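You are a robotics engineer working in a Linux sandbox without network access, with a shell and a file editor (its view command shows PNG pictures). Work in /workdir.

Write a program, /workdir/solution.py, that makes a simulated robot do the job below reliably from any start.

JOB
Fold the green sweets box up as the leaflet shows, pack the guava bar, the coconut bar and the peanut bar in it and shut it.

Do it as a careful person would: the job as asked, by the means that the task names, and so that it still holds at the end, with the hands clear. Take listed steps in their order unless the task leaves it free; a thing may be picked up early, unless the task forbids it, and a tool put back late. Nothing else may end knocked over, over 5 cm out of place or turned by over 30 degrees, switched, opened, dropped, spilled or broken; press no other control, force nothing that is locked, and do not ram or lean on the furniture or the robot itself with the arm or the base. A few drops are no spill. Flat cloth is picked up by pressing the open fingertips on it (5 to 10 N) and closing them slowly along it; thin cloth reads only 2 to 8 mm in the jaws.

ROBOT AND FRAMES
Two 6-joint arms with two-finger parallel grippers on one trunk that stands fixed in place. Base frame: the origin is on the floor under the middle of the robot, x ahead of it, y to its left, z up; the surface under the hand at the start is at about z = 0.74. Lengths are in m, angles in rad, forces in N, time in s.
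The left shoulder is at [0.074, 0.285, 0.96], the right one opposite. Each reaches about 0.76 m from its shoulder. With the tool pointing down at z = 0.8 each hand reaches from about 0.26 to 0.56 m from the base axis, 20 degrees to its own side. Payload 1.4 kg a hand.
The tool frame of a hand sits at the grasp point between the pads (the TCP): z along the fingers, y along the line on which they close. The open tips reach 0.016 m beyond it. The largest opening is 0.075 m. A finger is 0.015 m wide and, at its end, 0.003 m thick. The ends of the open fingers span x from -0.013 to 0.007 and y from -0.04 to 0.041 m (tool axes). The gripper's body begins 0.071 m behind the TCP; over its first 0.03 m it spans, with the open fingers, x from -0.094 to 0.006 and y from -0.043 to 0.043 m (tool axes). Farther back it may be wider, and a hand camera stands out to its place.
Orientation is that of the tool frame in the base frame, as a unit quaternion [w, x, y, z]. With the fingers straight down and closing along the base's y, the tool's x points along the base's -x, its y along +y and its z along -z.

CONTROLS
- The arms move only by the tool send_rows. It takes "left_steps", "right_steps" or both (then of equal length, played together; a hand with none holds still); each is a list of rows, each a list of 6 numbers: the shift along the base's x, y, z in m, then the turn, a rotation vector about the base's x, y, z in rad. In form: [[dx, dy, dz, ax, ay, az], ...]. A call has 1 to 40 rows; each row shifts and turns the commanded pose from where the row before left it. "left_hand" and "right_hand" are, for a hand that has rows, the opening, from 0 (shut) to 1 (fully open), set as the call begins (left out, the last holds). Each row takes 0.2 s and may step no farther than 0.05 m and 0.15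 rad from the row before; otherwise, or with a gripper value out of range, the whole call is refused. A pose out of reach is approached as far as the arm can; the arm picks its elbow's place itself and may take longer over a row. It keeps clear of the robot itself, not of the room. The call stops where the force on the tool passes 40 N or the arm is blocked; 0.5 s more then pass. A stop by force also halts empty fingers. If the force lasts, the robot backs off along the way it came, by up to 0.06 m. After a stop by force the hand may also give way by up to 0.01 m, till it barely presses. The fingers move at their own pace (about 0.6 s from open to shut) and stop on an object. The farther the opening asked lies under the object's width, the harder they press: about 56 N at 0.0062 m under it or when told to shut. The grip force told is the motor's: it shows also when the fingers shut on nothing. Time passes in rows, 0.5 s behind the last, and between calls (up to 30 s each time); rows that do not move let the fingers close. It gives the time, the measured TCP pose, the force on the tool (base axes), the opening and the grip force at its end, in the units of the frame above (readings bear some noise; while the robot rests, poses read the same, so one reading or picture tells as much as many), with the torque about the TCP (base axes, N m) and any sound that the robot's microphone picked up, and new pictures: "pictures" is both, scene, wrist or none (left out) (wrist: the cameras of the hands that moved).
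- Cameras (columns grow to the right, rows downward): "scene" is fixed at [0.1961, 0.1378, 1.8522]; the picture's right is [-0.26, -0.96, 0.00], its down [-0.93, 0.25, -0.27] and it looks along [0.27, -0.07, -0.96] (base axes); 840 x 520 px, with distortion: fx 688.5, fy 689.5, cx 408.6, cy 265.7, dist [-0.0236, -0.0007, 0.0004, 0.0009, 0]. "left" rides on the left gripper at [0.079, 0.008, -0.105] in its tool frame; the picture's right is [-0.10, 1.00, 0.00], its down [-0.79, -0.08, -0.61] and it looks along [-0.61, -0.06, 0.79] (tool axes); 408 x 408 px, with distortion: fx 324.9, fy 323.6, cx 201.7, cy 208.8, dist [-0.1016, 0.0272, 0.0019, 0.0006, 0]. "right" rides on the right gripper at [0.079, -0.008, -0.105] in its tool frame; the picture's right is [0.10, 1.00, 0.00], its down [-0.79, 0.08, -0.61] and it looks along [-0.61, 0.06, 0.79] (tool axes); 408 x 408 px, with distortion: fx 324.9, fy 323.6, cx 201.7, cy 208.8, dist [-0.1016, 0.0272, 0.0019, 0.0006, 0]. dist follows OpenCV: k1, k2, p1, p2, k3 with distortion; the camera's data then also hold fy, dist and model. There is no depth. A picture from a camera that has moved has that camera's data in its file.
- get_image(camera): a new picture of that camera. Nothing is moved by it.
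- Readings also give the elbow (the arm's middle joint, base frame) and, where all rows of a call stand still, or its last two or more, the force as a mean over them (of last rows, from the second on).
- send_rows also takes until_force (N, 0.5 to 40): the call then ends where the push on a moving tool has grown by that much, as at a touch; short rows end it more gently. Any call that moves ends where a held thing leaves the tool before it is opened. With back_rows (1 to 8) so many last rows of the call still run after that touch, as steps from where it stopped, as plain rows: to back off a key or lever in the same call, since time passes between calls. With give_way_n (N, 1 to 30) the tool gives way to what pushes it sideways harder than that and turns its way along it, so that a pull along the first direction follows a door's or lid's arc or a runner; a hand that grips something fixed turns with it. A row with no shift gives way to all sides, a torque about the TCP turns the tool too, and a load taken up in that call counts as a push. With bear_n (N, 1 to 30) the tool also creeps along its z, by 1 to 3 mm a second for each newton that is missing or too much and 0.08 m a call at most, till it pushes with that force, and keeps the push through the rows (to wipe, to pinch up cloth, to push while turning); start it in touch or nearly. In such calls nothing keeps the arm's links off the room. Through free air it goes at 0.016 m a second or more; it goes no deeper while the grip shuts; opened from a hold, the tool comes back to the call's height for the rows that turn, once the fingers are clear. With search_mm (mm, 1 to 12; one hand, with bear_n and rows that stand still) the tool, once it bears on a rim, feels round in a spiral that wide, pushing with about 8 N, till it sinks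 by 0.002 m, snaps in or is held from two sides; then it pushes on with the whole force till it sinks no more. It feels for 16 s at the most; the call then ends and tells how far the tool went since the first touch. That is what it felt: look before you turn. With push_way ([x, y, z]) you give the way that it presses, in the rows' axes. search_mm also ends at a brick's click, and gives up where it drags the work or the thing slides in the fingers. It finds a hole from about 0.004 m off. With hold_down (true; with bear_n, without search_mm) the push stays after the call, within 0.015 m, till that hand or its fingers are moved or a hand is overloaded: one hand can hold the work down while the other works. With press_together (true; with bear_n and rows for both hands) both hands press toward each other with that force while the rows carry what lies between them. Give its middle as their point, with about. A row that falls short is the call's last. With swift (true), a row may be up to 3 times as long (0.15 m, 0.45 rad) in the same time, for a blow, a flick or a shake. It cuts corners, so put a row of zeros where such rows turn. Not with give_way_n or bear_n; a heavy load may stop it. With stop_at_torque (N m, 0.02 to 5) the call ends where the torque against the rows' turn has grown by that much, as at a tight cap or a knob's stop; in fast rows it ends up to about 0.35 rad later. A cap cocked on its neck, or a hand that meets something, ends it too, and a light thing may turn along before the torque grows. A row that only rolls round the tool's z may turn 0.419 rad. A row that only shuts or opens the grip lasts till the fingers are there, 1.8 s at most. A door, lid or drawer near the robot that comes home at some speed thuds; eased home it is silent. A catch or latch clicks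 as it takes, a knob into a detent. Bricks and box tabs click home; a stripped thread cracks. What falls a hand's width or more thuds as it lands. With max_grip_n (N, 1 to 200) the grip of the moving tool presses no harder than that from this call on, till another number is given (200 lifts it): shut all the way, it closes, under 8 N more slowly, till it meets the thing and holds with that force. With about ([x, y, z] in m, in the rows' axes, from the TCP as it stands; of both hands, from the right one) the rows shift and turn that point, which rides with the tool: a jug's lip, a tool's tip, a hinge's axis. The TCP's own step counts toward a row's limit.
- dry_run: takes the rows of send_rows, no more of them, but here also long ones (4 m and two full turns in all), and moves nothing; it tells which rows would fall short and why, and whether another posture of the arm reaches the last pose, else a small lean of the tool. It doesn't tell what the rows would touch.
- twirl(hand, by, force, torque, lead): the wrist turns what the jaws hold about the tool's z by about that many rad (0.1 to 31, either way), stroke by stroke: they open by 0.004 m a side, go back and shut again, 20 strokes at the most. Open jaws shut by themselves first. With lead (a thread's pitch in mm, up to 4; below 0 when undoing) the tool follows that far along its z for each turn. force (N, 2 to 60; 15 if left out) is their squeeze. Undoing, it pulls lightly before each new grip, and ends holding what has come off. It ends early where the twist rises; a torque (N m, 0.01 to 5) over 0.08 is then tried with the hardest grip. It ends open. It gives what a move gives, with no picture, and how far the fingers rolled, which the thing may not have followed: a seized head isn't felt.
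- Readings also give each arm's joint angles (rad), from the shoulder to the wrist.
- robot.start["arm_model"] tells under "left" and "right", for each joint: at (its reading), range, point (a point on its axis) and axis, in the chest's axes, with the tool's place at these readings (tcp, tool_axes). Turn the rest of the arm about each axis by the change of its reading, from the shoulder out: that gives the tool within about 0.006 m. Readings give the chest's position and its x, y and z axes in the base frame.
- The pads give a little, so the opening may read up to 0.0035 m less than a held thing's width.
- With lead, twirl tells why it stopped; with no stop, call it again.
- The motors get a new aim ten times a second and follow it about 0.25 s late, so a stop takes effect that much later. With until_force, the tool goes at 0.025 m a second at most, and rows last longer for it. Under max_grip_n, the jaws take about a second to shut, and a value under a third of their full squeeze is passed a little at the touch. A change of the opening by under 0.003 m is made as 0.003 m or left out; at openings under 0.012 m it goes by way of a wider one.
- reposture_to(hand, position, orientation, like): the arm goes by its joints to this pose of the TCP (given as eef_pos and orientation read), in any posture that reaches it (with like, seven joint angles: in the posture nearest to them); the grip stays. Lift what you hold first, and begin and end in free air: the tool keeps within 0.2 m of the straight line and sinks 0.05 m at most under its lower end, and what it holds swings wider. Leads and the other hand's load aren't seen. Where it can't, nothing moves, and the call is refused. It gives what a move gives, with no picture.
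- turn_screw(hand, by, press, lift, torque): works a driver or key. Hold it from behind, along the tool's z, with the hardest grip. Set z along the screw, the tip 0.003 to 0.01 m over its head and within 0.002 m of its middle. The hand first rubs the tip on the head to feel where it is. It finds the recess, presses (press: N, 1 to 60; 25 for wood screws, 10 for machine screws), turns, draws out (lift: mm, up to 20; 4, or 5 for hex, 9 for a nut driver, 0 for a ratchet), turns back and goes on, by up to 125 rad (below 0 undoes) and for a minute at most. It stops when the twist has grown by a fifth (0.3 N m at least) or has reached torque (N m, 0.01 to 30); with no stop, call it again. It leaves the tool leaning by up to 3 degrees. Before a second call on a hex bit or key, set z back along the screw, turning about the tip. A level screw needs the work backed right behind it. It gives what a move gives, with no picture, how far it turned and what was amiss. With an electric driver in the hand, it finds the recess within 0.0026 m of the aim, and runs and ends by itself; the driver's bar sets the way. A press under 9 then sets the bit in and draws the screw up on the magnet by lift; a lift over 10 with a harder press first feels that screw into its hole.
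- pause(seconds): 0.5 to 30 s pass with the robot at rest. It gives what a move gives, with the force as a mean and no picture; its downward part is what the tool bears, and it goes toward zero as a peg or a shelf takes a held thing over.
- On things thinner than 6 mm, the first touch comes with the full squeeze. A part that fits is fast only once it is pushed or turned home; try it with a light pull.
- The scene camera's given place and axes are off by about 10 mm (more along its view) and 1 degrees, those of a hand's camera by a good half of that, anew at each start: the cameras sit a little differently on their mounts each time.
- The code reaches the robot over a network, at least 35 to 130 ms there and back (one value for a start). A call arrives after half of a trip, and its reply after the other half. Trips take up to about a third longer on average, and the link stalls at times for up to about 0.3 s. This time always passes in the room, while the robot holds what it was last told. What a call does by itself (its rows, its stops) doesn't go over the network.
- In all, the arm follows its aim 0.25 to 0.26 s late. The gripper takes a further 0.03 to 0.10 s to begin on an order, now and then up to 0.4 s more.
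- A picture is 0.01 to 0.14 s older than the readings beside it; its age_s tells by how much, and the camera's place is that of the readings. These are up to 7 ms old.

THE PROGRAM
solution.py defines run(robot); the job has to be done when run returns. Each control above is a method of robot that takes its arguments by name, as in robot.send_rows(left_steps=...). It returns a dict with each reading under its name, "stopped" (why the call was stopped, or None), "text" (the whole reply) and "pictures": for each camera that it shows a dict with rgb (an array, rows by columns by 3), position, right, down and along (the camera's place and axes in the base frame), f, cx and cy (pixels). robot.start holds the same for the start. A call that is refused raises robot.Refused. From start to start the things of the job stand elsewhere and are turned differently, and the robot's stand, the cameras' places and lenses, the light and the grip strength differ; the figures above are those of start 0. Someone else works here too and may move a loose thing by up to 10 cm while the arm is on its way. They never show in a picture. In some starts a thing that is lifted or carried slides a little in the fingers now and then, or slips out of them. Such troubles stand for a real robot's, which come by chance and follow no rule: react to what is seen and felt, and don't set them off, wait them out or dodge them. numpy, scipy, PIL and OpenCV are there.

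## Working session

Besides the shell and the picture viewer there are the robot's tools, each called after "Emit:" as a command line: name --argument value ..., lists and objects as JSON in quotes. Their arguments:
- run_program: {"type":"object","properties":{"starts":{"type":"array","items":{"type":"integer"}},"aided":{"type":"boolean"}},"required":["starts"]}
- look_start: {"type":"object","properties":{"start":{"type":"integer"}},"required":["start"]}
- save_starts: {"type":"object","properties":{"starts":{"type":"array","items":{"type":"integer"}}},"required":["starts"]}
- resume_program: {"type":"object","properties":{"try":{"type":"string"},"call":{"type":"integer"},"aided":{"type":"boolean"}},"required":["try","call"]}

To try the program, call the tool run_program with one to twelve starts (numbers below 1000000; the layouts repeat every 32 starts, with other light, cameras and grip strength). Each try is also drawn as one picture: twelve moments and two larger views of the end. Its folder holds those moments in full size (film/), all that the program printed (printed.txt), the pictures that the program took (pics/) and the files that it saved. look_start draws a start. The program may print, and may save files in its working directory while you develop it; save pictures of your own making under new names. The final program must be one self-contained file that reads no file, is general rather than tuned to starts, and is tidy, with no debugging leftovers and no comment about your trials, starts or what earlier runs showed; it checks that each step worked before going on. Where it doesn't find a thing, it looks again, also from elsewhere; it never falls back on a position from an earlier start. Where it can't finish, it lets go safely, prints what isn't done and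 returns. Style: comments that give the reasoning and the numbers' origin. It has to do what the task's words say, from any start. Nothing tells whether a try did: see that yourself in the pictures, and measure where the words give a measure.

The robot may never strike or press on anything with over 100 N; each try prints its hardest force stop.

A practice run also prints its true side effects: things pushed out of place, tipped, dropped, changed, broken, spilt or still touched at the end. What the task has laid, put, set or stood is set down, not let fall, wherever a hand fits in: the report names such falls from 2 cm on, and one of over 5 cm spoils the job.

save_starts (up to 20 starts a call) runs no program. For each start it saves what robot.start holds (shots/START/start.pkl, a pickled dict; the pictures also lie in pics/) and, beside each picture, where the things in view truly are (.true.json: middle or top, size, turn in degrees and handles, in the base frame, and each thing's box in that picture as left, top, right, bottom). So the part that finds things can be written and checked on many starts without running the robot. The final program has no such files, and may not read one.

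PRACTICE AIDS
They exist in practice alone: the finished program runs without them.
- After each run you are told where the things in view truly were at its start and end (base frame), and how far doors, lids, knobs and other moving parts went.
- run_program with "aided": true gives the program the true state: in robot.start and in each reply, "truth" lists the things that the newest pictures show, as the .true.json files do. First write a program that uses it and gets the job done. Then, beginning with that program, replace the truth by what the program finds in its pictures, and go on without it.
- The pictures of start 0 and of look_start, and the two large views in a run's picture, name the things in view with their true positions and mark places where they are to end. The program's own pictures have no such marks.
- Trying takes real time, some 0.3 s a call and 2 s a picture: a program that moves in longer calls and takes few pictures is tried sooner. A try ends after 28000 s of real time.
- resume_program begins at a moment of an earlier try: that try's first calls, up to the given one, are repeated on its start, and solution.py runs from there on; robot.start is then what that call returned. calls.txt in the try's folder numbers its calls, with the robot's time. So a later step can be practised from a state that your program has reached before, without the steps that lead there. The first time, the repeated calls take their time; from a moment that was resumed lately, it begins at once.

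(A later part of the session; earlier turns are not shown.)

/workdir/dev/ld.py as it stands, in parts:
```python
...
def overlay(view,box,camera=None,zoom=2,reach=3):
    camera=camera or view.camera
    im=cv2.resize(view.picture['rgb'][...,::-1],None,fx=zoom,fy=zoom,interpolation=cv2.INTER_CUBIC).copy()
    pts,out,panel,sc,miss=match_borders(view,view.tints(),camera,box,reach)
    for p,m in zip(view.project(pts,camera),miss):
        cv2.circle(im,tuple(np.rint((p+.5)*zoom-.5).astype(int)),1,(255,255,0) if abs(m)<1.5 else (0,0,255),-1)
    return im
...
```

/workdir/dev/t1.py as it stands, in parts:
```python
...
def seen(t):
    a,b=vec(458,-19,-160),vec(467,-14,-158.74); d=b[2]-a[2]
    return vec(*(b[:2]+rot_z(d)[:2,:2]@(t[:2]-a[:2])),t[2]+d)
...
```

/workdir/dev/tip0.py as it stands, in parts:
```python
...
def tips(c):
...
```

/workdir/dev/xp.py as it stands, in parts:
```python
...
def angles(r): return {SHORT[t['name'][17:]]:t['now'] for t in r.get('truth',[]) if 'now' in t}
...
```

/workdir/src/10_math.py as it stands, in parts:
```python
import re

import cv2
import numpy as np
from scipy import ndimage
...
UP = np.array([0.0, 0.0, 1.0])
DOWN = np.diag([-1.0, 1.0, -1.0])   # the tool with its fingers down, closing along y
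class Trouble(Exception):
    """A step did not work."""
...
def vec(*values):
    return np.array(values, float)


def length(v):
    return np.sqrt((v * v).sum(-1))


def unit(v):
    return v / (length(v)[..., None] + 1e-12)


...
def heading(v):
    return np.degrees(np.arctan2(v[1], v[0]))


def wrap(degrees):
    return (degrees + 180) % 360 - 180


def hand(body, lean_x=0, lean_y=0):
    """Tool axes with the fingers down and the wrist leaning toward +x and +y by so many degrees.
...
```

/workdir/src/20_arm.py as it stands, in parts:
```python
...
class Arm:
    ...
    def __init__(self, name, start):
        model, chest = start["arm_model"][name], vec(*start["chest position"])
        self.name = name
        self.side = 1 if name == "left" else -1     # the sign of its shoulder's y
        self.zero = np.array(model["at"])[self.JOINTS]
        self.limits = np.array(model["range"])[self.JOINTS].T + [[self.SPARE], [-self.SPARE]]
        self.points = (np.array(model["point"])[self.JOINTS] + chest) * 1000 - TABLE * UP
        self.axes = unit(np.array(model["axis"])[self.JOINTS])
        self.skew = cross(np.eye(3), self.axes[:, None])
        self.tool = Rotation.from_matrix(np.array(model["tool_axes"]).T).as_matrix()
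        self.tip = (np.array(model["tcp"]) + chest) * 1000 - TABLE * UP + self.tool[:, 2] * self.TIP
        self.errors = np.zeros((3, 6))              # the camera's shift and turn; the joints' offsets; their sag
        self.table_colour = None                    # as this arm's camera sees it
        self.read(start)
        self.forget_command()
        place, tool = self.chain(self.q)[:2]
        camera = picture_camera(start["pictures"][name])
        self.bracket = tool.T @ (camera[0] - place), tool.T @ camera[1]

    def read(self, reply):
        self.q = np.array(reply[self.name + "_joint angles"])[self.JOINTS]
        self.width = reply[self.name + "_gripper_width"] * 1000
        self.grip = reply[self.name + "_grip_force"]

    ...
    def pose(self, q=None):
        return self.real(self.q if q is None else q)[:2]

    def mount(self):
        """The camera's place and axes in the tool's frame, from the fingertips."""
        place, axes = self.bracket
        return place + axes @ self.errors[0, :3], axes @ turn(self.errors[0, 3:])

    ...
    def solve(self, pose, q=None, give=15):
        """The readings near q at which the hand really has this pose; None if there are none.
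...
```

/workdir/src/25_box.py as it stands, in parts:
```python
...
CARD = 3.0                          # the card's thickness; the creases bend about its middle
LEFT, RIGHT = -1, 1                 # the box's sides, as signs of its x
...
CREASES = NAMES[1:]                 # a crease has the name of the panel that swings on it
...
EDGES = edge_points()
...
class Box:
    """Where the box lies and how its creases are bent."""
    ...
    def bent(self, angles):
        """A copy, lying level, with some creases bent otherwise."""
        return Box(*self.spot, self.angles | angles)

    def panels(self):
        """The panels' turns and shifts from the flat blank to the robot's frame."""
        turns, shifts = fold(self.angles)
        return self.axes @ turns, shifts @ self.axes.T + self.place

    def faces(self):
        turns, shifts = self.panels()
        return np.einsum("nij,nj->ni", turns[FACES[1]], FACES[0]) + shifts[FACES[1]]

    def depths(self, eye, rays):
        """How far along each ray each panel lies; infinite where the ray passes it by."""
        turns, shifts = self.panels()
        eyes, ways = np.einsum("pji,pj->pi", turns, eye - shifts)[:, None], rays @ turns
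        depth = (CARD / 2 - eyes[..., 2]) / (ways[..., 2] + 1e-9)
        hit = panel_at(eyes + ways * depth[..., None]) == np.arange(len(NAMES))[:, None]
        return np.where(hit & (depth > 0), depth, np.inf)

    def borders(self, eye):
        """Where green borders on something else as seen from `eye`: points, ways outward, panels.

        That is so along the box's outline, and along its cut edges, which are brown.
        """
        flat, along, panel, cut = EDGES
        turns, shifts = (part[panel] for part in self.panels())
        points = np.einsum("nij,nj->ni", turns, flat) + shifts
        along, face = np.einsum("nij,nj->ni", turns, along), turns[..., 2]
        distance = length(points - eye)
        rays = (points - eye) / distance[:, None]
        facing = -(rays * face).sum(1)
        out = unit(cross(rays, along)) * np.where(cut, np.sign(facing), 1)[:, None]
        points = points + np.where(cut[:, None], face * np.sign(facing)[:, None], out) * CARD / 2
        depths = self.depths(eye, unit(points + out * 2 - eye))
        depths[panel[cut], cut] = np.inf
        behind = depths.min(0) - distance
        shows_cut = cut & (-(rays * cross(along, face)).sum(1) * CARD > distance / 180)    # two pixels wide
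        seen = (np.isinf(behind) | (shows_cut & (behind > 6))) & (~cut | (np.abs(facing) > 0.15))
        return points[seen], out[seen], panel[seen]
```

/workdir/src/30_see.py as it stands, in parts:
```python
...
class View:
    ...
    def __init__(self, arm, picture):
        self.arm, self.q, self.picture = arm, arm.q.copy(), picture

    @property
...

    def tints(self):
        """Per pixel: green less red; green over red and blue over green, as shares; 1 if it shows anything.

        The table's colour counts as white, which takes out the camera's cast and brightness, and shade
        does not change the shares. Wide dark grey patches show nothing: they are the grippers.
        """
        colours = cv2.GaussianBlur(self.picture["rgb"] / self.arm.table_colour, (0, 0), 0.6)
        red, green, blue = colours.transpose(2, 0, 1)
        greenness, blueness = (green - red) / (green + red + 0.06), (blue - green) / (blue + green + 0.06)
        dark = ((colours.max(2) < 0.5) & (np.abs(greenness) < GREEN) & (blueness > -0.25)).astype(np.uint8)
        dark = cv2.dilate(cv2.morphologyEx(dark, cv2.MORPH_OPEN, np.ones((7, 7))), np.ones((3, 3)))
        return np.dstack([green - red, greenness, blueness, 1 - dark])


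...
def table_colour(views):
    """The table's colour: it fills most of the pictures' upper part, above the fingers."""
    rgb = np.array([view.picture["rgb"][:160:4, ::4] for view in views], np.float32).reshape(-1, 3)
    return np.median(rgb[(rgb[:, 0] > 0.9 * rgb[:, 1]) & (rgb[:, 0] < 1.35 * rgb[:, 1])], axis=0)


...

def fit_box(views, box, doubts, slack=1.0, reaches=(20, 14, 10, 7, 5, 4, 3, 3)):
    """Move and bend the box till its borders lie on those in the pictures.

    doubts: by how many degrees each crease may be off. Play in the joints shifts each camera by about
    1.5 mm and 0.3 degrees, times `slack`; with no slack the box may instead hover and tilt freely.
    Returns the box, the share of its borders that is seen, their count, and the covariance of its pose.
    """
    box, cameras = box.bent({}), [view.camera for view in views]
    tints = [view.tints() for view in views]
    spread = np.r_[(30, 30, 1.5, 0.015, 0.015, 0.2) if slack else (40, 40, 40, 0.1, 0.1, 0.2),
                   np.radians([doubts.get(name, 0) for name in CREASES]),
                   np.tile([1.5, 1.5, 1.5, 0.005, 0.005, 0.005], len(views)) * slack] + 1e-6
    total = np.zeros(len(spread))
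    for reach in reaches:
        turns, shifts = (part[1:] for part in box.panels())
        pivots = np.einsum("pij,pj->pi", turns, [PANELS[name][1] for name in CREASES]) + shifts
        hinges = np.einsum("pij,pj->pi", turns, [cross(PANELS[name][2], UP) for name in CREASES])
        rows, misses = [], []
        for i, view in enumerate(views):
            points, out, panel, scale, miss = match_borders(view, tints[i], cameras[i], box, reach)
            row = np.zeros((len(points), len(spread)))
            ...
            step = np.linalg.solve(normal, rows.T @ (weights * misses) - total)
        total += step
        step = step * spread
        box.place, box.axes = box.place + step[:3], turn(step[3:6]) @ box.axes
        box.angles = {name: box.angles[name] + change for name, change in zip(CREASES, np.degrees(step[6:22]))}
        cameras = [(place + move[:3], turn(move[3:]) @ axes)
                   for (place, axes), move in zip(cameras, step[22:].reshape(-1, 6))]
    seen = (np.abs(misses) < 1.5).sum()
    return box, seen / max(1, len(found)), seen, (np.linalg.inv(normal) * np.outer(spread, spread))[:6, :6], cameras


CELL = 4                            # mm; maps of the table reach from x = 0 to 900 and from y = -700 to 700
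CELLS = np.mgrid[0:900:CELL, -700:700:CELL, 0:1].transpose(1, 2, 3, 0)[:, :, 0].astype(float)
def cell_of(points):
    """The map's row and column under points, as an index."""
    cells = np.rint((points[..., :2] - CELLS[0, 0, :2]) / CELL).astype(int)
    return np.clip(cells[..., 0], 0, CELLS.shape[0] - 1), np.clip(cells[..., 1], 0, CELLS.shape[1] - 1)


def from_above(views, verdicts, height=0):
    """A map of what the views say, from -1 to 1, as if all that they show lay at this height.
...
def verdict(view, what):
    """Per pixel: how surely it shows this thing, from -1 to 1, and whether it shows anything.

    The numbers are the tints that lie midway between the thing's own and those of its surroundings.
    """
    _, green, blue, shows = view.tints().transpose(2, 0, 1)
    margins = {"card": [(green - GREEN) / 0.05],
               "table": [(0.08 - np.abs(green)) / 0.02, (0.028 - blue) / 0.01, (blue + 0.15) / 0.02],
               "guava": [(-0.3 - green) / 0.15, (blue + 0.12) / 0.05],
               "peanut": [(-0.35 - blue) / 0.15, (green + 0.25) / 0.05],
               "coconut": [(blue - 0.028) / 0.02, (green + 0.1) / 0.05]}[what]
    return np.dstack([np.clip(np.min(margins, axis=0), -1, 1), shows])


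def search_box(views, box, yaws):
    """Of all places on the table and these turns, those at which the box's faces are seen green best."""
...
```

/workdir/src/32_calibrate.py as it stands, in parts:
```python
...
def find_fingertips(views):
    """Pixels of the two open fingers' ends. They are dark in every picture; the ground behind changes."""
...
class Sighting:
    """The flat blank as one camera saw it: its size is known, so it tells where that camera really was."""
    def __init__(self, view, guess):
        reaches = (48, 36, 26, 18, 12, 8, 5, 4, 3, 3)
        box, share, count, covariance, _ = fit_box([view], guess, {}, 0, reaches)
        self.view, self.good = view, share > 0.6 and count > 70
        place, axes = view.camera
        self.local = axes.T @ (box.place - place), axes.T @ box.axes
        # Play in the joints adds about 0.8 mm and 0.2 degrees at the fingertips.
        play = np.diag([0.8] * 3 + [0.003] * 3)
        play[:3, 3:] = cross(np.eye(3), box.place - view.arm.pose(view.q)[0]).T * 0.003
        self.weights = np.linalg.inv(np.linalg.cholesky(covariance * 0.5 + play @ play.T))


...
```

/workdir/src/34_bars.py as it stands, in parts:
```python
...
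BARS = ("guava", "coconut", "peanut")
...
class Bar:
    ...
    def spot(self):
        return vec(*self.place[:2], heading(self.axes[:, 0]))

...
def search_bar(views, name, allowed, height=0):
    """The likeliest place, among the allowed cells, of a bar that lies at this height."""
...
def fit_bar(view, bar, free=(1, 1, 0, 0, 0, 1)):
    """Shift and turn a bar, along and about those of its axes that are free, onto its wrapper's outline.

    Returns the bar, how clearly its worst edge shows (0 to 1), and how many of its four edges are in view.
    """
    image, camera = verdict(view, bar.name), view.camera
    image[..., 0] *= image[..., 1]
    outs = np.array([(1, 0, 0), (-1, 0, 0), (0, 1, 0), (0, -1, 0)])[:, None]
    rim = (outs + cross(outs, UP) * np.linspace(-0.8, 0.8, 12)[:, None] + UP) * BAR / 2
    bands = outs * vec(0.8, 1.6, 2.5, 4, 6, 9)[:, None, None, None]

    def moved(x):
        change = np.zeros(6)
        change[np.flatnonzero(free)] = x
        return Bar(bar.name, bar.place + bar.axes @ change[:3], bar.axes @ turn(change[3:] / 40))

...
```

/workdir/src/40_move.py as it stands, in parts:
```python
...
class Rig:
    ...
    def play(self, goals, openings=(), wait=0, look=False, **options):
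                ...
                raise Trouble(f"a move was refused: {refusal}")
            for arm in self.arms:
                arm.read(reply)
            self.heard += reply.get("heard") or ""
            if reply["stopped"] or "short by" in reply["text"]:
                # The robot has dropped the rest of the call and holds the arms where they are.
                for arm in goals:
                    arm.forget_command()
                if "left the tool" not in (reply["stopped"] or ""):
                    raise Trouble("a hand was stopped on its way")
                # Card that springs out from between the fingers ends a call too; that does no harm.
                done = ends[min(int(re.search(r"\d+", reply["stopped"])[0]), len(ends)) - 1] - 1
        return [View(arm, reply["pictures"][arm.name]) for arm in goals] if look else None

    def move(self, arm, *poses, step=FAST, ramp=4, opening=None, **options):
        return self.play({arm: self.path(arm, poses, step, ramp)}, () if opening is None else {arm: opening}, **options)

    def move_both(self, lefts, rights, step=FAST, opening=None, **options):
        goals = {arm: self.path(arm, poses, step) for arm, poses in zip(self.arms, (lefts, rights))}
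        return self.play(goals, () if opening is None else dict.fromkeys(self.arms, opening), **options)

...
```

```bash
cd /workdir; cut -c1-140 runs/035_start15/printed.txt | head -16; echo; cut -c1-130 runs/025_start15/printed.txt | tail -12; echo; grep -v "^ " runs/027_start15/printed.txt | cut -c1-120 | head -8;  cut -c1-120 runs/029_start15/printed.txt | head -6; echo; cut -c1-130 runs/045_start15/printed.txt | sed 's/LBE9. LFE9. LI9. LO90 LT8.//; s/RBE9. RFE9. RI8. RO90 RT9.//' | tail -14
```

```text
97 off -150,-58,132 g -150,-59,130 F 1,-1,-1 B69 F86 L-2 LBE-8 LFE-14 BOX -2 1 -0 y1 t0
101 front ear 90 -88,-27,26 g -86,-20,28 F -3,-2,1 F92 LBE-8 LFE83 RBE88 RFE96 
102 front ear top -49,-46,22 g -47,-38,27 F 1,2,1 B69 F78 LBE-8 LFE163 RBE88 RFE96 
103 front ear rel -139,-19,27 g -137,-17,28 F 1,1,-1 F78 LBE-8 LFE92 RBE88 RFE96 
106 back ear 90 -88,31,36 g -86,28,36 F -1,3,-3 LBE83 LFE92 RBE88 RFE96 BOX 0 0 3 y0 t2
107 back ear top -47,52,34 g -47,45,31 F -3,-2,-0 B69 L-2 LBE159 LFE92 RBE88 RFE96 
108 back ear rel -137,24,36 g -137,25,37 F 1,2,-0 LBE90 LFE92 RBE88 RFE96 
111 nudge -45,-59,40 g -45,-52,42 F -2,-3,1 B69 F92 LBE90 LFE92 RBE88 RFE96 
112 nudged -100,-102,111 g -100,-100,110 F 3,1,-1 B69 F90 LFE92 RBE88 RFE96 
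116 pinch -92,31,37 g -92,31,38 F -1,-2,1 LBE72 LFE92 RBE88 RFE96 
117 pressed -93,15,25 g -92,20,28 F 2,4,5 LBE71 LFE92 RBE88 RFE96 
121 lifted -94,19,51 g -92,20,54 F -1,-1,-2 B72 F89 LBE68 LFE92 BOX 1 -3 10 y3 t6
122 under 203,-9,3 g 200,-8,4 F 3,1,-2 B73 F89 LBE72 LFE92 RO2 BOX -13 -1 9 y1 t5
123 down -101,20,23 g -92,20,28 F -2,-3,14 B89 F89 LBE76 LFE92 RO2 BOX -12 5 1 y-1 t0
125 up 72,-8,112 g 72,-8,112 F 1,1,-0 LBE76 LFE93 RFE96 RI6 RO90 RT8 BOX -3 1 -0 y-1 t0
126 over 39,-8,79 g 38,-8,81 F 2,0,2 F89 L-2 LBE76 LFE93 RBE90 RFE96 RI13 RO90 RT66 BOX -3 1 -0 y-1 t0

8 drag [ 392.   18. -178.] want (0.39, 0.02, -183)
17 front top 33,-75,21 g 35,-79,25 F 0,-2,27 F41 
   w 0.0698 0.0614
19 front off 34,-84,66 g 35,-87,63 F -2,2,-0 F16 
27 tuck top -2,243,19 g -0,246,25 F 0,2,26 F16 T47 BOX 0 2 -0 y0 t0
   w 0.07 0.0611
29 tuck off -3,253,65 g -0,254,63 F -1,0,-0 F16 T19 
31 ready -5,33,64 g 0,35,60 F 0,0,2 F16 
35 under 28,-105,0 g 30,-100,1 F -2,-7,3 F17 
36 f90 27,-63,46 g 30,-60,46 F 2,-5,-2 F82 
37 f175 27,-25,22 g 30,-22,8 F 1,-6,17 F144 LFE-18 RFE-18 
38 off -2,34,44 g 0,35,41 F 2,1,-1 F147 LFE-23 RFE-23 

39 R 0,305,41 g 0,305,40 F 3,-2,-0 F147 LFE-25 RFE-25 T19 
41 under 2,272,2 g 0,273,3 F -2,3,-0 F148 LFE-26 RFE-26 T19 
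42 b20 2,238,111 g 0,238,113 F -2,3,-2 B18 F148 L12 LFE-27 RFE-27 T25 
43 b45 1,166,183 g 0,165,183 F -1,1,-0 B44 F148 L13 LFE-28 RFE-28 T28 
44 b75 2,58,215 g -0,60,213 F -0,2,-1 B76 F148 L11 LFE-28 RFE-28 T27 
45 b90 3,51,62 g 0,60,51 F 1,3,4 B96 F148 L2 LFE-28 RFE-28 T20 
46 b133 3,12,45 g -0,25,40 F 3,2,4 B136 F148 L2 LFE-28 RFE-28 T20 
47 Lout 29,-200,70 g 30,-200,70 F -2,-1,-1 B136 F89 LBE-2 RBE-2 RFE-13 T19 BOX 1 -0 -0 y1 t0
48 press 3,5,36 g -0,13,31 F 2,7,13 B146 F149 L-15 LBE-23 LFE-29 RBE-23 RFE-29 T18 
49 rel 2,77,47 g -0,78,49 F -1,-1,1 B84 F149 L-2 LBE-8 LFE-30 RBE-8 RFE-30 
51 Lrel 30,-110,80 g 30,-110,80 F 1,1,-0 B82 F89 L-2 LFE-14 RFE-14 T18 BOX 5 14 -0 y4 t0
57 pinch 30,-58,38 g 30,-57,40 F -1,1,0 B82 F90 L-2 LFE-14 RBE-8 RFE-14 
61 carried 30,-55,114 g 30,-57,110 F -1,-0,-1 B80 F88 L-2 LFE-14 RBE-8 RFE-14 T18 BOX -4 0 -0 y0 t0
[ 391.4  -31.7 -111.7]

281 t65 1,30,189 g -0,33,192 F -2,4,2 B91 F90 L10 LO90 LT82 LW89 RI87 RO90 RT92 RW88 T68 
282 t98 2,21,156 g -0,13,153 F -0,-0,4 B91 F90 L17 LO90 LT82 LW89 RI87 RO90 RT92 RW88 T105 
283 t113 -0,12,146 g 0,1,136 F -1,2,2 B91 F90 L16 LI97 LT82 LW89 RI87 RO90 RT92 RW88 T117 
284 vee -1,8,144 g -0,-3,133 F 1,4,2 B91 F90 L17 LI97 LT82 LW89 RI87 RO90 RT92 RW88 T117 
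0.0402 3.1
stopped: stopped in row 3 (right hand): the held thing left the tool; the commanded pose is now the measured one []
285 l52 -0,3,141 g -0,3,141 F 1,-0,2 B91 F90 L22 LI97 LT82 LW89 RI87 RO90 RT92 RW88 T118 
286 l67 -3,-22,100 g 0,-30,84 F -0,1,2 F90 L52 LFE90 LI97 LT82 LW89 RI87 RO90 RT92 RW88 T124 
287 open -2,-31,90 g -0,-35,84 F 2,-2,4 B91 F89 L62 LFE90 LT82 LW89 RI87 RO90 RT92 RW88 T105 
288 l78 -3,-40,79 g -0,-45,78 F -0,-1,2 B91 F89 L75 LO90 LT82 LW89 RI87 RO90 RT92 RW89 T101 
289 home -1,-42,64 g -0,-47,67 F 0,-2,6 F89 L91 LFE90 LI97 LT82 LW89 RI87 RO90 RT92 RW89 T88 
290 up -1,-44,89 g 0,-42,92 F 0,-1,-1 F89 L91 LI97 LO90 LT82 LW89 RI87 RO90 RT92 RW89 T88 
291 away 199,-61,161 g 200,-60,160 F -1,-3,-2 F89 L91 LI97 LO90 LT82 LW89 RI87 RO90 RT92 RW89 T88 
293 end B91 F89 L91 LI97 LO90 LT82 LW89 RI87 RO90 RT92 RW89 T88 
```

```bash
cd /workdir; python - <<'E'
p='/workdir/src/30_see.py'; s=open(p).read()
a=s.index('def fit_box'); b=s.index('    total = np.zeros(len(spread))')
s=s[:a]+'''class Fit(NamedTuple):
    box: Box
    seen: int                       # points of its borders that the pictures show
    missing: int                    # and those that they should show but do not
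    covariance: np.ndarray          # of its shift and turn

    @property
    def score(self):
        return self.seen - 0.5 * self.missing

    def holds(self, share=0.55, count=100):
        return self.seen >= max(count, share * (self.seen + self.missing))


def fit_box(views, box, doubts, loose=30, hover=False, reaches=(20, 14, 10, 7, 5, 4, 3, 3)):
    """Move and bend the box till its borders lie on those in the pictures.

    It may be off by about `loose` mm, and each crease by its `doubts` in degrees. Play in the joints
    shifts each camera by about 1.5 mm and 0.3 degrees; with `hover` the box shifts and tilts instead.
    """
    box, cameras = box.bent({}), [view.camera for view in views]
    tints = [view.tints() for view in views]
    spread = np.r_[(40, 40, 40, 0.1, 0.1, 0.2) if hover else (loose, loose, 1.5, 0.015, 0.015, loose / 150),
                   np.radians([doubts.get(name, 0) for name in CREASES]),
                   np.tile([1.5, 1.5, 1.5, 0.005, 0.005, 0.005], len(views)) * (not hover)] + 1e-6
'''+s[b:]
s=s.replace('''    return box, seen / max(1, len(found)), seen, (np.linalg.inv(normal) * np.outer(spread, spread))[:6, :6], cameras''','''    return Fit(box, seen, len(found) - seen, (np.linalg.inv(normal) * np.outer(spread, spread))[:6, :6])''')
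s=s.replace('''[(-0.3 - green) / 0.15,''','''[(-0.25 - green) / 0.12,''').replace('''[(-0.35 - blue) / 0.15,''','''[(-0.27 - blue) / 0.1,''')
s=s.replace('''self.arm, self.q, self.picture = arm, arm.q.copy(), picture
''','''self.arm, self.q, self.picture = arm, arm.q.copy(), picture
''').replace('''    def tints(self):''','''    @cached_property
    def tints(self):''').replace('.tints()','.tints')
open(p,'w').write(s)
p='/workdir/src/32_calibrate.py'; s=open(p).read()
s=s.replace('''        reaches = (48, 36, 26, 18, 12, 8, 5, 4, 3, 3)
        box, share, count, covariance, _ = fit_box([view], guess, {}, 0, reaches)
        self.view, self.good = view, share > 0.6 and count > 70
''','''        fit = fit_box([view], guess, {}, hover=True, reaches=(48, 36, 26, 18, 12, 8, 5, 4, 3, 3))
        self.view, self.good, box = view, fit.holds(0.6, 70), fit.box
''').replace('cholesky(covariance','cholesky(fit.covariance')
open(p,'w').write(s)
p='/workdir/src/34_bars.py'; s=open(p).read()
s=s.replace('''    image[..., 0] *= image[..., 1]
''','''    image[..., 0] = cv2.morphologyEx(image.prod(2), cv2.MORPH_CLOSE, np.ones((5, 5)))     # without the print
''')
open(p,'w').write(s)
p='/workdir/src/10_math.py'; s=open(p).read()
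s=s.replace('import re\n','import re\nfrom functools import cached_property\nfrom typing import NamedTuple\n',1)
open(p,'w').write(s)
p='/workdir/src/25_box.py'; s=open(p).read()
s=s.replace('''    def depths(self''','''    def edges(self):
        turns, shifts = self.panels()
        return np.einsum("nij,nj->ni", turns[EDGES[2]], EDGES[0]) + shifts[EDGES[2]]

    def points(self):
        return np.vstack([self.faces(), self.edges()])

    def depths(self''')
s=s.replace('''        turns, shifts = (part[panel] for part in self.panels())
        points = np.einsum("nij,nj->ni", turns, flat) + shifts
''','''        points, turns = self.edges(), self.panels()[0][panel]
''').replace('flat, along, panel, cut = EDGES','_, along, panel, cut = EDGES')
open(p,'w').write(s)
p='/workdir/src/20_arm.py'; s=open(p).read()
s=s.replace('''        self.read(start)
''','''        self.carries = None                         # the bar in its fingers
        self.read(start)
''')
open(p,'w').write(s)
p='/workdir/src/40_move.py'; s=open(p).read()
s=s.replace('''                if "left the tool" not in (reply["stopped"] or ""):''','''                if "left the tool" not in (reply["stopped"] or "") or any(arm.carries for arm in goals):''')
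open(p,'w').write(s)
E
sed -i 's/view.tints()/view.tints/' dev/ld.py
cat > src/45_table.py <<'E'
# ---------------------------------------------------------------- room on the table

def distance_to(points):
    """A map of how far each cell is from the nearest of these points."""
    empty = np.ones(CELLS.shape[:2], bool)
    empty[cell_of(points)] = False
    return ndimage.distance_transform_edt(empty) * CELL


class Table:
    """Maps of the table without the box and the bars, from views of it while the blank is flat.

    room: how far each cell is from anything that stands on the table or was not seen.
    support: how far it is from that and from the table's edge.
    """

    def __init__(self, views, blank):
        bare = ndimage.binary_opening(from_above(views, [verdict(view, "table") for view in views]) > 0, np.ones((4, 4)))
        under = distance_to(blank.points()) < 11
        patches = ndimage.label(bare | under)[0]
        bare &= patches == patches[cell_of(blank.place)]
        # Patches that are narrower than two bars are bars, shade or glare.
        other = ~bare & ~under
        other &= ndimage.maximum_filter(ndimage.minimum_filter(other, 25), 35)
        # Between the table's near edge and the robot's trunk is only air.
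        top = np.zeros(bare.shape, np.uint8)
        cv2.fillConvexPoly(top, cv2.convexHull(np.argwhere(bare)[:, ::-1].astype(np.int32)), 1)
        air = (np.cumsum(top, 0) == 0) & (CELLS[..., 0] > 110) & (CELLS[..., 0] < 400)
        self.room = ndimage.distance_transform_edt(~other | air) * CELL
        self.support = ndimage.distance_transform_edt(~other & (top > 0)) * CELL


def outside_of_hand(opening):
    """Points on the outside of a hand, in the tool's frame from the fingertips (measured in pictures)."""
    fin = ((0, -4), (8, -11), (16, -19), (27, -31), (38, -43), (48, -59), (58, -75), (66, -94))    # depth, slant
    fingers = [(x, side * (opening / 2 + thick), -depth) for depth, slant in fin for x in np.linspace(slant, 7, 5)
               for side in SIDES for thick in (0, 3 + 0.22 * depth)]
    blocks = np.mgrid[-94:7:6j, -43:43:5j, -87:-88], np.mgrid[70:100:3j, -23:23:3j, -148:-116:2j], \
        np.mgrid[-75:-13:3j, -31:31:3j, -230:-120:4j]        # the gripper's body, the camera and the wrist
    return np.vstack([fingers, *(block.reshape(3, -1).T for block in blocks)])


def between(start, end, count):
    """So many spots (x, y, turn) evenly along the way from start to end, both included; these may be stacks."""
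    way = (end - start) * (1, 1, 0) + wrap(end - start) * UP
    return start[..., None, :] + way[..., None, :] * np.linspace(0, 1, count)[:, None]


def laid(points, spots):
    """Where points of a thing come to lie when it is at each of these spots."""
    turned = np.exp(1j * np.radians(spots[..., 2:])) * (points[:, 0] + 1j * points[:, 1])
    return np.stack([turned.real, turned.imag], -1) + spots[..., None, :2]


def route(start, goal, room):
    """Spots along a short way for the flat blank, with one bend in it, that keeps its outline off things."""
    outline = EDGES[0][EDGES[3]][::5]
    bends = np.vstack([goal, np.mgrid[310:471:40, -240:121:40, -180:180:15].reshape(3, -1).T])
    ways = np.concatenate([between(start, bends, 8), between(bends, goal, 8)[:, 1:]], 1)
    rims = laid(outline, ways)
    travel = length(np.diff(rims, axis=1)).max(2)
    tight = np.maximum(0, 45 - room[cell_of(rims[:, 1:])]) / 10
    bend = ways[(travel * (1 + tight.max(2) ** 2 + 0.1 * (tight ** 2).sum(2))).sum(1).argmin(), 7]
    legs = [(a, b, length(np.diff(laid(outline, between(a, b, 8)), axis=0)).sum(0).max())
            for a, b in ((start, bend), (bend, goal))]
    return np.vstack([start, *(between(a, b, int(rim / 30) + 2)[1:] for a, b, rim in legs if rim > 1)])


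E
cat > src/50_job.py <<'E'
# ---------------------------------------------------------------- keeping track of things

class Job(Rig):
    """What the robot knows of the things on the table, and the looking that keeps it up to date."""

    def __init__(self, robot):
        super().__init__(robot)
        self.box, self.table = Box(0, 0, 0), None
        self.bars, self.packed = {}, []
        self.locked = set()         # creases that the finished side walls hold fast
        self.tips, self.sightings = {}, []

    # ---- where the hands may go

    def heights(self, without=None):
        """A map of how high things stand, a little widened."""
        heights = np.where(self.table.room > 8, 0.0, 1000)
        for thing in (self.box, *(bar for name, bar in self.bars.items() if name != without)):
            points = thing.points()
            np.maximum.at(heights, cell_of(points), np.where(points[:, 2] > 2 * CARD, points[:, 2] + 3, 0))
        return ndimage.maximum_filter(heights, 3)

    def allows(self, arm, goal, heights, opening=75, give=3):
        """Whether the hand reaches this pose and is clear of everything there."""
        points = outside_of_hand(opening) @ goal[1].T + goal[0]
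        camera = goal[0] + goal[1] @ arm.bracket[0]
        if (np.maximum(points[:, 2], 0) < heights[cell_of(points)]).any() or (camera[0] < 205 and camera[2] < 170):
            return False            # the robot keeps a low camera that far from its trunk
        return arm.solve(goal[:2], give=give) is not None

    def travel(self, arm, goal, **options):
        """Go to a pose by way of a height that clears the bars and the box's walls."""
        place, axes = arm.pose(arm.goal)
        height = max(place[2], goal[0][2], 110)
        return self.move(arm, pose((*place[:2], height), axes), pose((*goal[0][:2], height), goal[1]), goal, **options)

    def rest(self, arm):
        """Take a hand out of the other's way."""
        self.travel(arm, pose((300, 420 * arm.side, 230), DOWN))

    def withdraw(self):
        """Let go of the card and draw the hands back along their fingers."""
        for arm in sorted(self.arms, key=lambda arm: -arm.pose()[0][2]):
            arm.carries = None
            for steps in ((0,), (60,), (60,)):
                place, axes = arm.pose(arm.goal)
                if place[2] < 170 or arm.push.any():
                    way = unit(UP * 0.3 - axes[:, 2])
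                    try:
                        self.move(arm, pose(place + way * steps[0], axes), step=12, max_grip_n=200, wait=1,
                                  opening=None if steps[0] else arm.width + 14)
                    except Trouble:
                        pass        # the next stretch starts from wherever the hand has got to

    # ---- looking

    def survey(self):
        """Views of the whole table, from higher up than the box's lid can stand."""
        views = []
        for x, y, lean in ((250, 130, 8), (250, 380, 8), (380, 380, -10), (380, 130, -10)):
            stations = [[pose((x, y * arm.side, 255), hand(0, lean))] for arm in self.arms]
            views += self.move_both(*stations, opening=75, look=True)
        return views

    def doubts(self):
        """By how many degrees each crease may have moved unasked: friction holds it only within a band."""
        return {name: 5 if abs(angle) > 6 else 2 for name, angle in self.box.angles.items() if name not in self.locked}

    def look(self, expected=()):
        """Take the hands to either side of the box, and see where it is and how the expected creases stand."""
        box = self.box.bent(dict(expected))
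        tall = [y for _, y, z in box.faces() if z > 100]
        stations = []
        for arm in self.arms:
            out = max([170] + [(y - box.place[1]) * arm.side + 100 for y in tall])
            axes = hand(-0.5 * arm.side * heading(vec(90, out)), -15, 15 * arm.side)
            place, now = arm.pose(arm.goal)
            goal = pose((np.clip(box.place[0] - 90, 280, 340), box.place[1] + arm.side * out, 190), axes)
            stations.append([pose((*place[:2], max(place[2], 100)), now), goal])
        views = self.move_both(*stations, opening=75, look=True)
        fit = self.see(views, box, dict(expected))
        if not fit.holds():
            fit = self.see(views, search_box(views, box, box.spot[2] + np.arange(-60, 61, 4)), dict(expected))
        if not fit.holds():
            views = self.survey()
            fit = self.see(views, search_box(views, box, range(0, 360, 4)), dict(expected))
        if not fit.holds(0.4):
            raise Trouble("the box is not to be seen")
        self.box = fit.box.bent({})

    def see(self, views, box, unsure):
        """The best fit of the box to the views, trying each unsure crease at other angles too."""
        doubts = self.doubts() | dict.fromkeys(unsure, 12)
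        best = fit_box(views, box, doubts)
        for crease in unsure:
            start = best.box if best.holds(0.4) else box
            for angle in range(0, 125, 20):
                if abs(angle - best.box.angles[crease]) > 10:
                    trial = fit_box(views, start.bent({crease: angle}), doubts)
                    best = trial if trial.score > best.score + 6 else best
        return best

    def confirm(self, views, loose=4):
        """Before or during a step: the box must still be where it was, within about `loose` mm."""
        fit = fit_box(views, self.box, self.doubts(), loose, reaches=(4 * loose, 2 * loose, 7, 5, 4, 3, 3))
        if fit.holds(0.5, 40):
            self.box = Box(*fit.box.spot, self.box.angles)
        elif fit.missing > 60 and not fit.holds(0.3, 0):
            raise Trouble("the box is not where it was")

    def ensure(self, what, done, step, tries=4):
        """Try a step till it is seen to be done. The step returns how it expects the creases to stand."""
        for _ in range(tries):
            if done():
                return
            self.working = {}
            try:
                step(self)
            except Trouble as trouble:
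                print(f"Trying again to {what}: {trouble}.")
                self.withdraw()
            self.look(self.working)
        if not done():
            raise Trouble(f"it did not work to {what}")

    # ---- calibrating

    # Hand turns like those of the work to come: the body's heading inward, the lean forward and outward.
    LOOKS = ((0, 0, 10), (-55, -10, 15), (60, -10, 28), (0, -30, 0), (0, -10, 45), (90, 0, 45), (-90, 0, 48),
             (-25, -15, 30), (90, -25, 22), (-70, -22, 0), (30, 5, 0))

    def calibrate(self, views, looks):
        """Look at the flat blank with each hand turned in these ways, and fit the arms' errors to all seen so far."""
        views, heights = list(views), ndimage.maximum_filter(self.heights(), 9)
        for arm in self.arms:
            self.rest(self.other(arm))
            shift, camera = arm.mount()
            middle = self.box.place + self.box.axes @ vec(0, 45, 0) + vec(0, 40 * arm.side, 0)
            for body, forward, outward in looks:
                axes = hand(-body * arm.side, forward, outward * arm.side)
                place = middle - axes @ (shift + 300 * camera @ unit(vec(0, -0.3, 1)))
                place[2] = max(place[2], 90)
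                home = unit(vec(400, 200 * arm.side, place[2]) - place)
                goals = (pose(place + home * distance, axes) for distance in range(0, 201, 40))
                goal = next((goal for goal in goals if self.allows(arm, goal, heights, give=8)), None)
                if goal:
                    views += self.move(arm, goal, opening=75, wait=1, look=True)
        sightings = [sighting for view in views if (sighting := Sighting(view, self.box)).good]
        sets = self.sightings + [(self.box.spot, sightings)]
        spots, agree = calibrate(self.arms, sets, self.tips)
        if len(sightings) < len(views) / 2 or agree[-1] < 0.75:
            raise Trouble("the views of the blank do not agree")
        self.box, self.sightings = Box(*spots[-1]), sets

    def get_bearings(self):
        """Find the blank, the table's free room and the bars, and calibrate the arms roughly."""
        views = self.survey()
        for arm in self.arms:
            own = [view for view in views if view.arm is arm]
            arm.table_colour, self.tips[arm] = table_colour(own), find_fingertips(own)
        self.box = search_box(views, Box(0, 0, 0), range(0, 360, 4))
        self.table = Table(views, self.box)
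        self.calibrate(views, self.LOOKS[:3])
        self.table = Table(views, self.box)
        self.find_bars(views)

    def find_bars(self, views):
        """Find the bars that are still on the table in views of all of it."""
        for name in BARS:
            if name not in self.packed:
                self.bars[name] = search_bar(views, name, self.table.support > 15)


class Hand:
    """One arm at work on the box. Its poses are given in the box's frame, and mirrored for the left side."""

    def __init__(self, job, arm, side=RIGHT):
        self.job, self.arm, self.side = job, arm, side

    def placed(self, local, box=None):
        (place, axes, push), box = local, box or self.job.box
        mirror = box.axes * (self.side, 1, 1)
        return pose(box.place + mirror @ place, mirror @ axes * (1, self.side, 1),
                    mirror @ push[:3], mirror @ push[3:] * self.side)

    def go(self, *poses, **options):
        return self.job.move(self.arm, *map(self.placed, poses), **options)

    def approach(self, *poses, **options):
        """Go to where a touch begins, and see from there that nobody has moved the box meanwhile."""
        self.job.confirm(self.go(*poses, look=True, **options))
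        self.go(poses[-1])
        self.settle()

    def settle(self):
        self.job.settle(self.arm)

    def hold_down(self, x, y, axes, force=18):
        """Press the shut fingertips on a flat panel."""
        self.approach(pose((x, y, 60), axes), pose((x, y, 28), axes), opening=0)
        self.go(pose((x, y, 1), axes), pose((x, y, 1), axes, -force * UP), step=6)

    def lift_off(self, up=50):
        place, axes = self.arm.pose(self.arm.goal)
        self.job.move(self.arm, pose(place, axes), pose(place + UP * up, axes), step=10, ramp=6)


def hands_at(job, side):
    """With the lid away from the robot: the hand on this side of the box, and the other."""
    own, other = (job.right, job.left)[::side]
    return Hand(job, own, side), Hand(job, other, -side)


E
```

```text
(no output)
```

```bash
cd /workdir; ls; ls src dev; wc -l src/*.py dev/*.py; cat dev/build.sh
```

```text
dev
geo0.py
old
pics
runs
shots
solution.py
src
start0
v
dev:
ba0.py
base.py
bk.py
build.sh
cal0.py
cal1.py
col0.py
dry.py
e1.py
e10.py
e11.py
e12.py
e13.py
e14.py
e15.py
e16.py
e17.py
e18.py
e19.py
e2.py
e20.py
e3.py
e4.py
e5.py
e6.py
e7.py
e8.py
e9.py
fit0.py
fr0.py
g1.py
g2.py
g3.py
g4.py
g5.py
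g6.py
g7.py
g8.py
geo.py
hand.py
hooks.py
kin.py
lay.py
ld.py
mini.py
mk.sh
mont.py
real.py
rect0.py
st0.py
st1.py
t1.py
t2.py
t3.py
tcal.py
tip0.py
tip1.py
top.py
ts.py
wrap.py
x1.py
xp.py

src:
10_math.py
20_arm.py
25_box.py
30_see.py
32_calibrate.py
34_bars.py
40_move.py
45_table.py
50_job.py
    79 src/10_math.py
   142 src/20_arm.py
   177 src/25_box.py
   186 src/30_see.py
    78 src/32_calibrate.py
    71 src/34_bars.py
   100 src/40_move.py
    68 src/45_table.py
   213 src/50_job.py
    43 dev/ba0.py
    10 dev/base.py
    35 dev/bk.py
    10 dev/cal0.py
    33 dev/cal1.py
    38 dev/col0.py
    14 dev/dry.py
    36 dev/e1.py
    36 dev/e10.py
    19 dev/e11.py
    13 dev/e12.py
    17 dev/e13.py
    14 dev/e14.py
    18 dev/e15.py
    11 dev/e16.py
    12 dev/e17.py
    10 dev/e18.py
    27 dev/e19.py
    12 dev/e2.py
     8 dev/e20.py
    22 dev/e3.py
    36 dev/e4.py
    23 dev/e5.py
    17 dev/e6.py
    24 dev/e7.py
    18 dev/e8.py
    26 dev/e9.py
    67 dev/fit0.py
    10 dev/fr0.py
    12 dev/g1.py
    21 dev/g2.py
    12 dev/g3.py
     8 dev/g4.py
     8 dev/g5.py
    16 dev/g6.py
    12 dev/g7.py
    23 dev/g8.py
    49 dev/geo.py
    54 dev/hand.py
     0 dev/hooks.py
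    25 dev/kin.py
    17 dev/lay.py
    47 dev/ld.py
    20 dev/mini.py
    13 dev/mont.py
    22 dev/real.py
    27 dev/rect0.py
    13 dev/st0.py
    12 dev/st1.py
    27 dev/t1.py
    11 dev/t2.py
    19 dev/t3.py
    19 dev/tcal.py
    28 dev/tip0.py
    10 dev/tip1.py
    14 dev/top.py
     6 dev/ts.py
    53 dev/wrap.py
    18 dev/x1.py
   308 dev/xp.py
  2697 total
#!/bin/bash
# build.sh final | build.sh [extra.py] [RUN CALL]
cd /workdir
if [ "$1" = final ]; then cat src/*.py > solution.py; exit; fi
X=""; if [[ "$1" == *.py ]]; then X=$1; shift; fi
{ cat src/*.py; [ -n "$X" ] && cat $X; if [ -n "$1" ]; then echo "RESUME=('$1',$2)"; else echo "RESUME=None"; fi; cat dev/wrap.py dev/hooks.py; } > solution.py
python -c "import ast;ast.parse(open('solution.py').read())"
```

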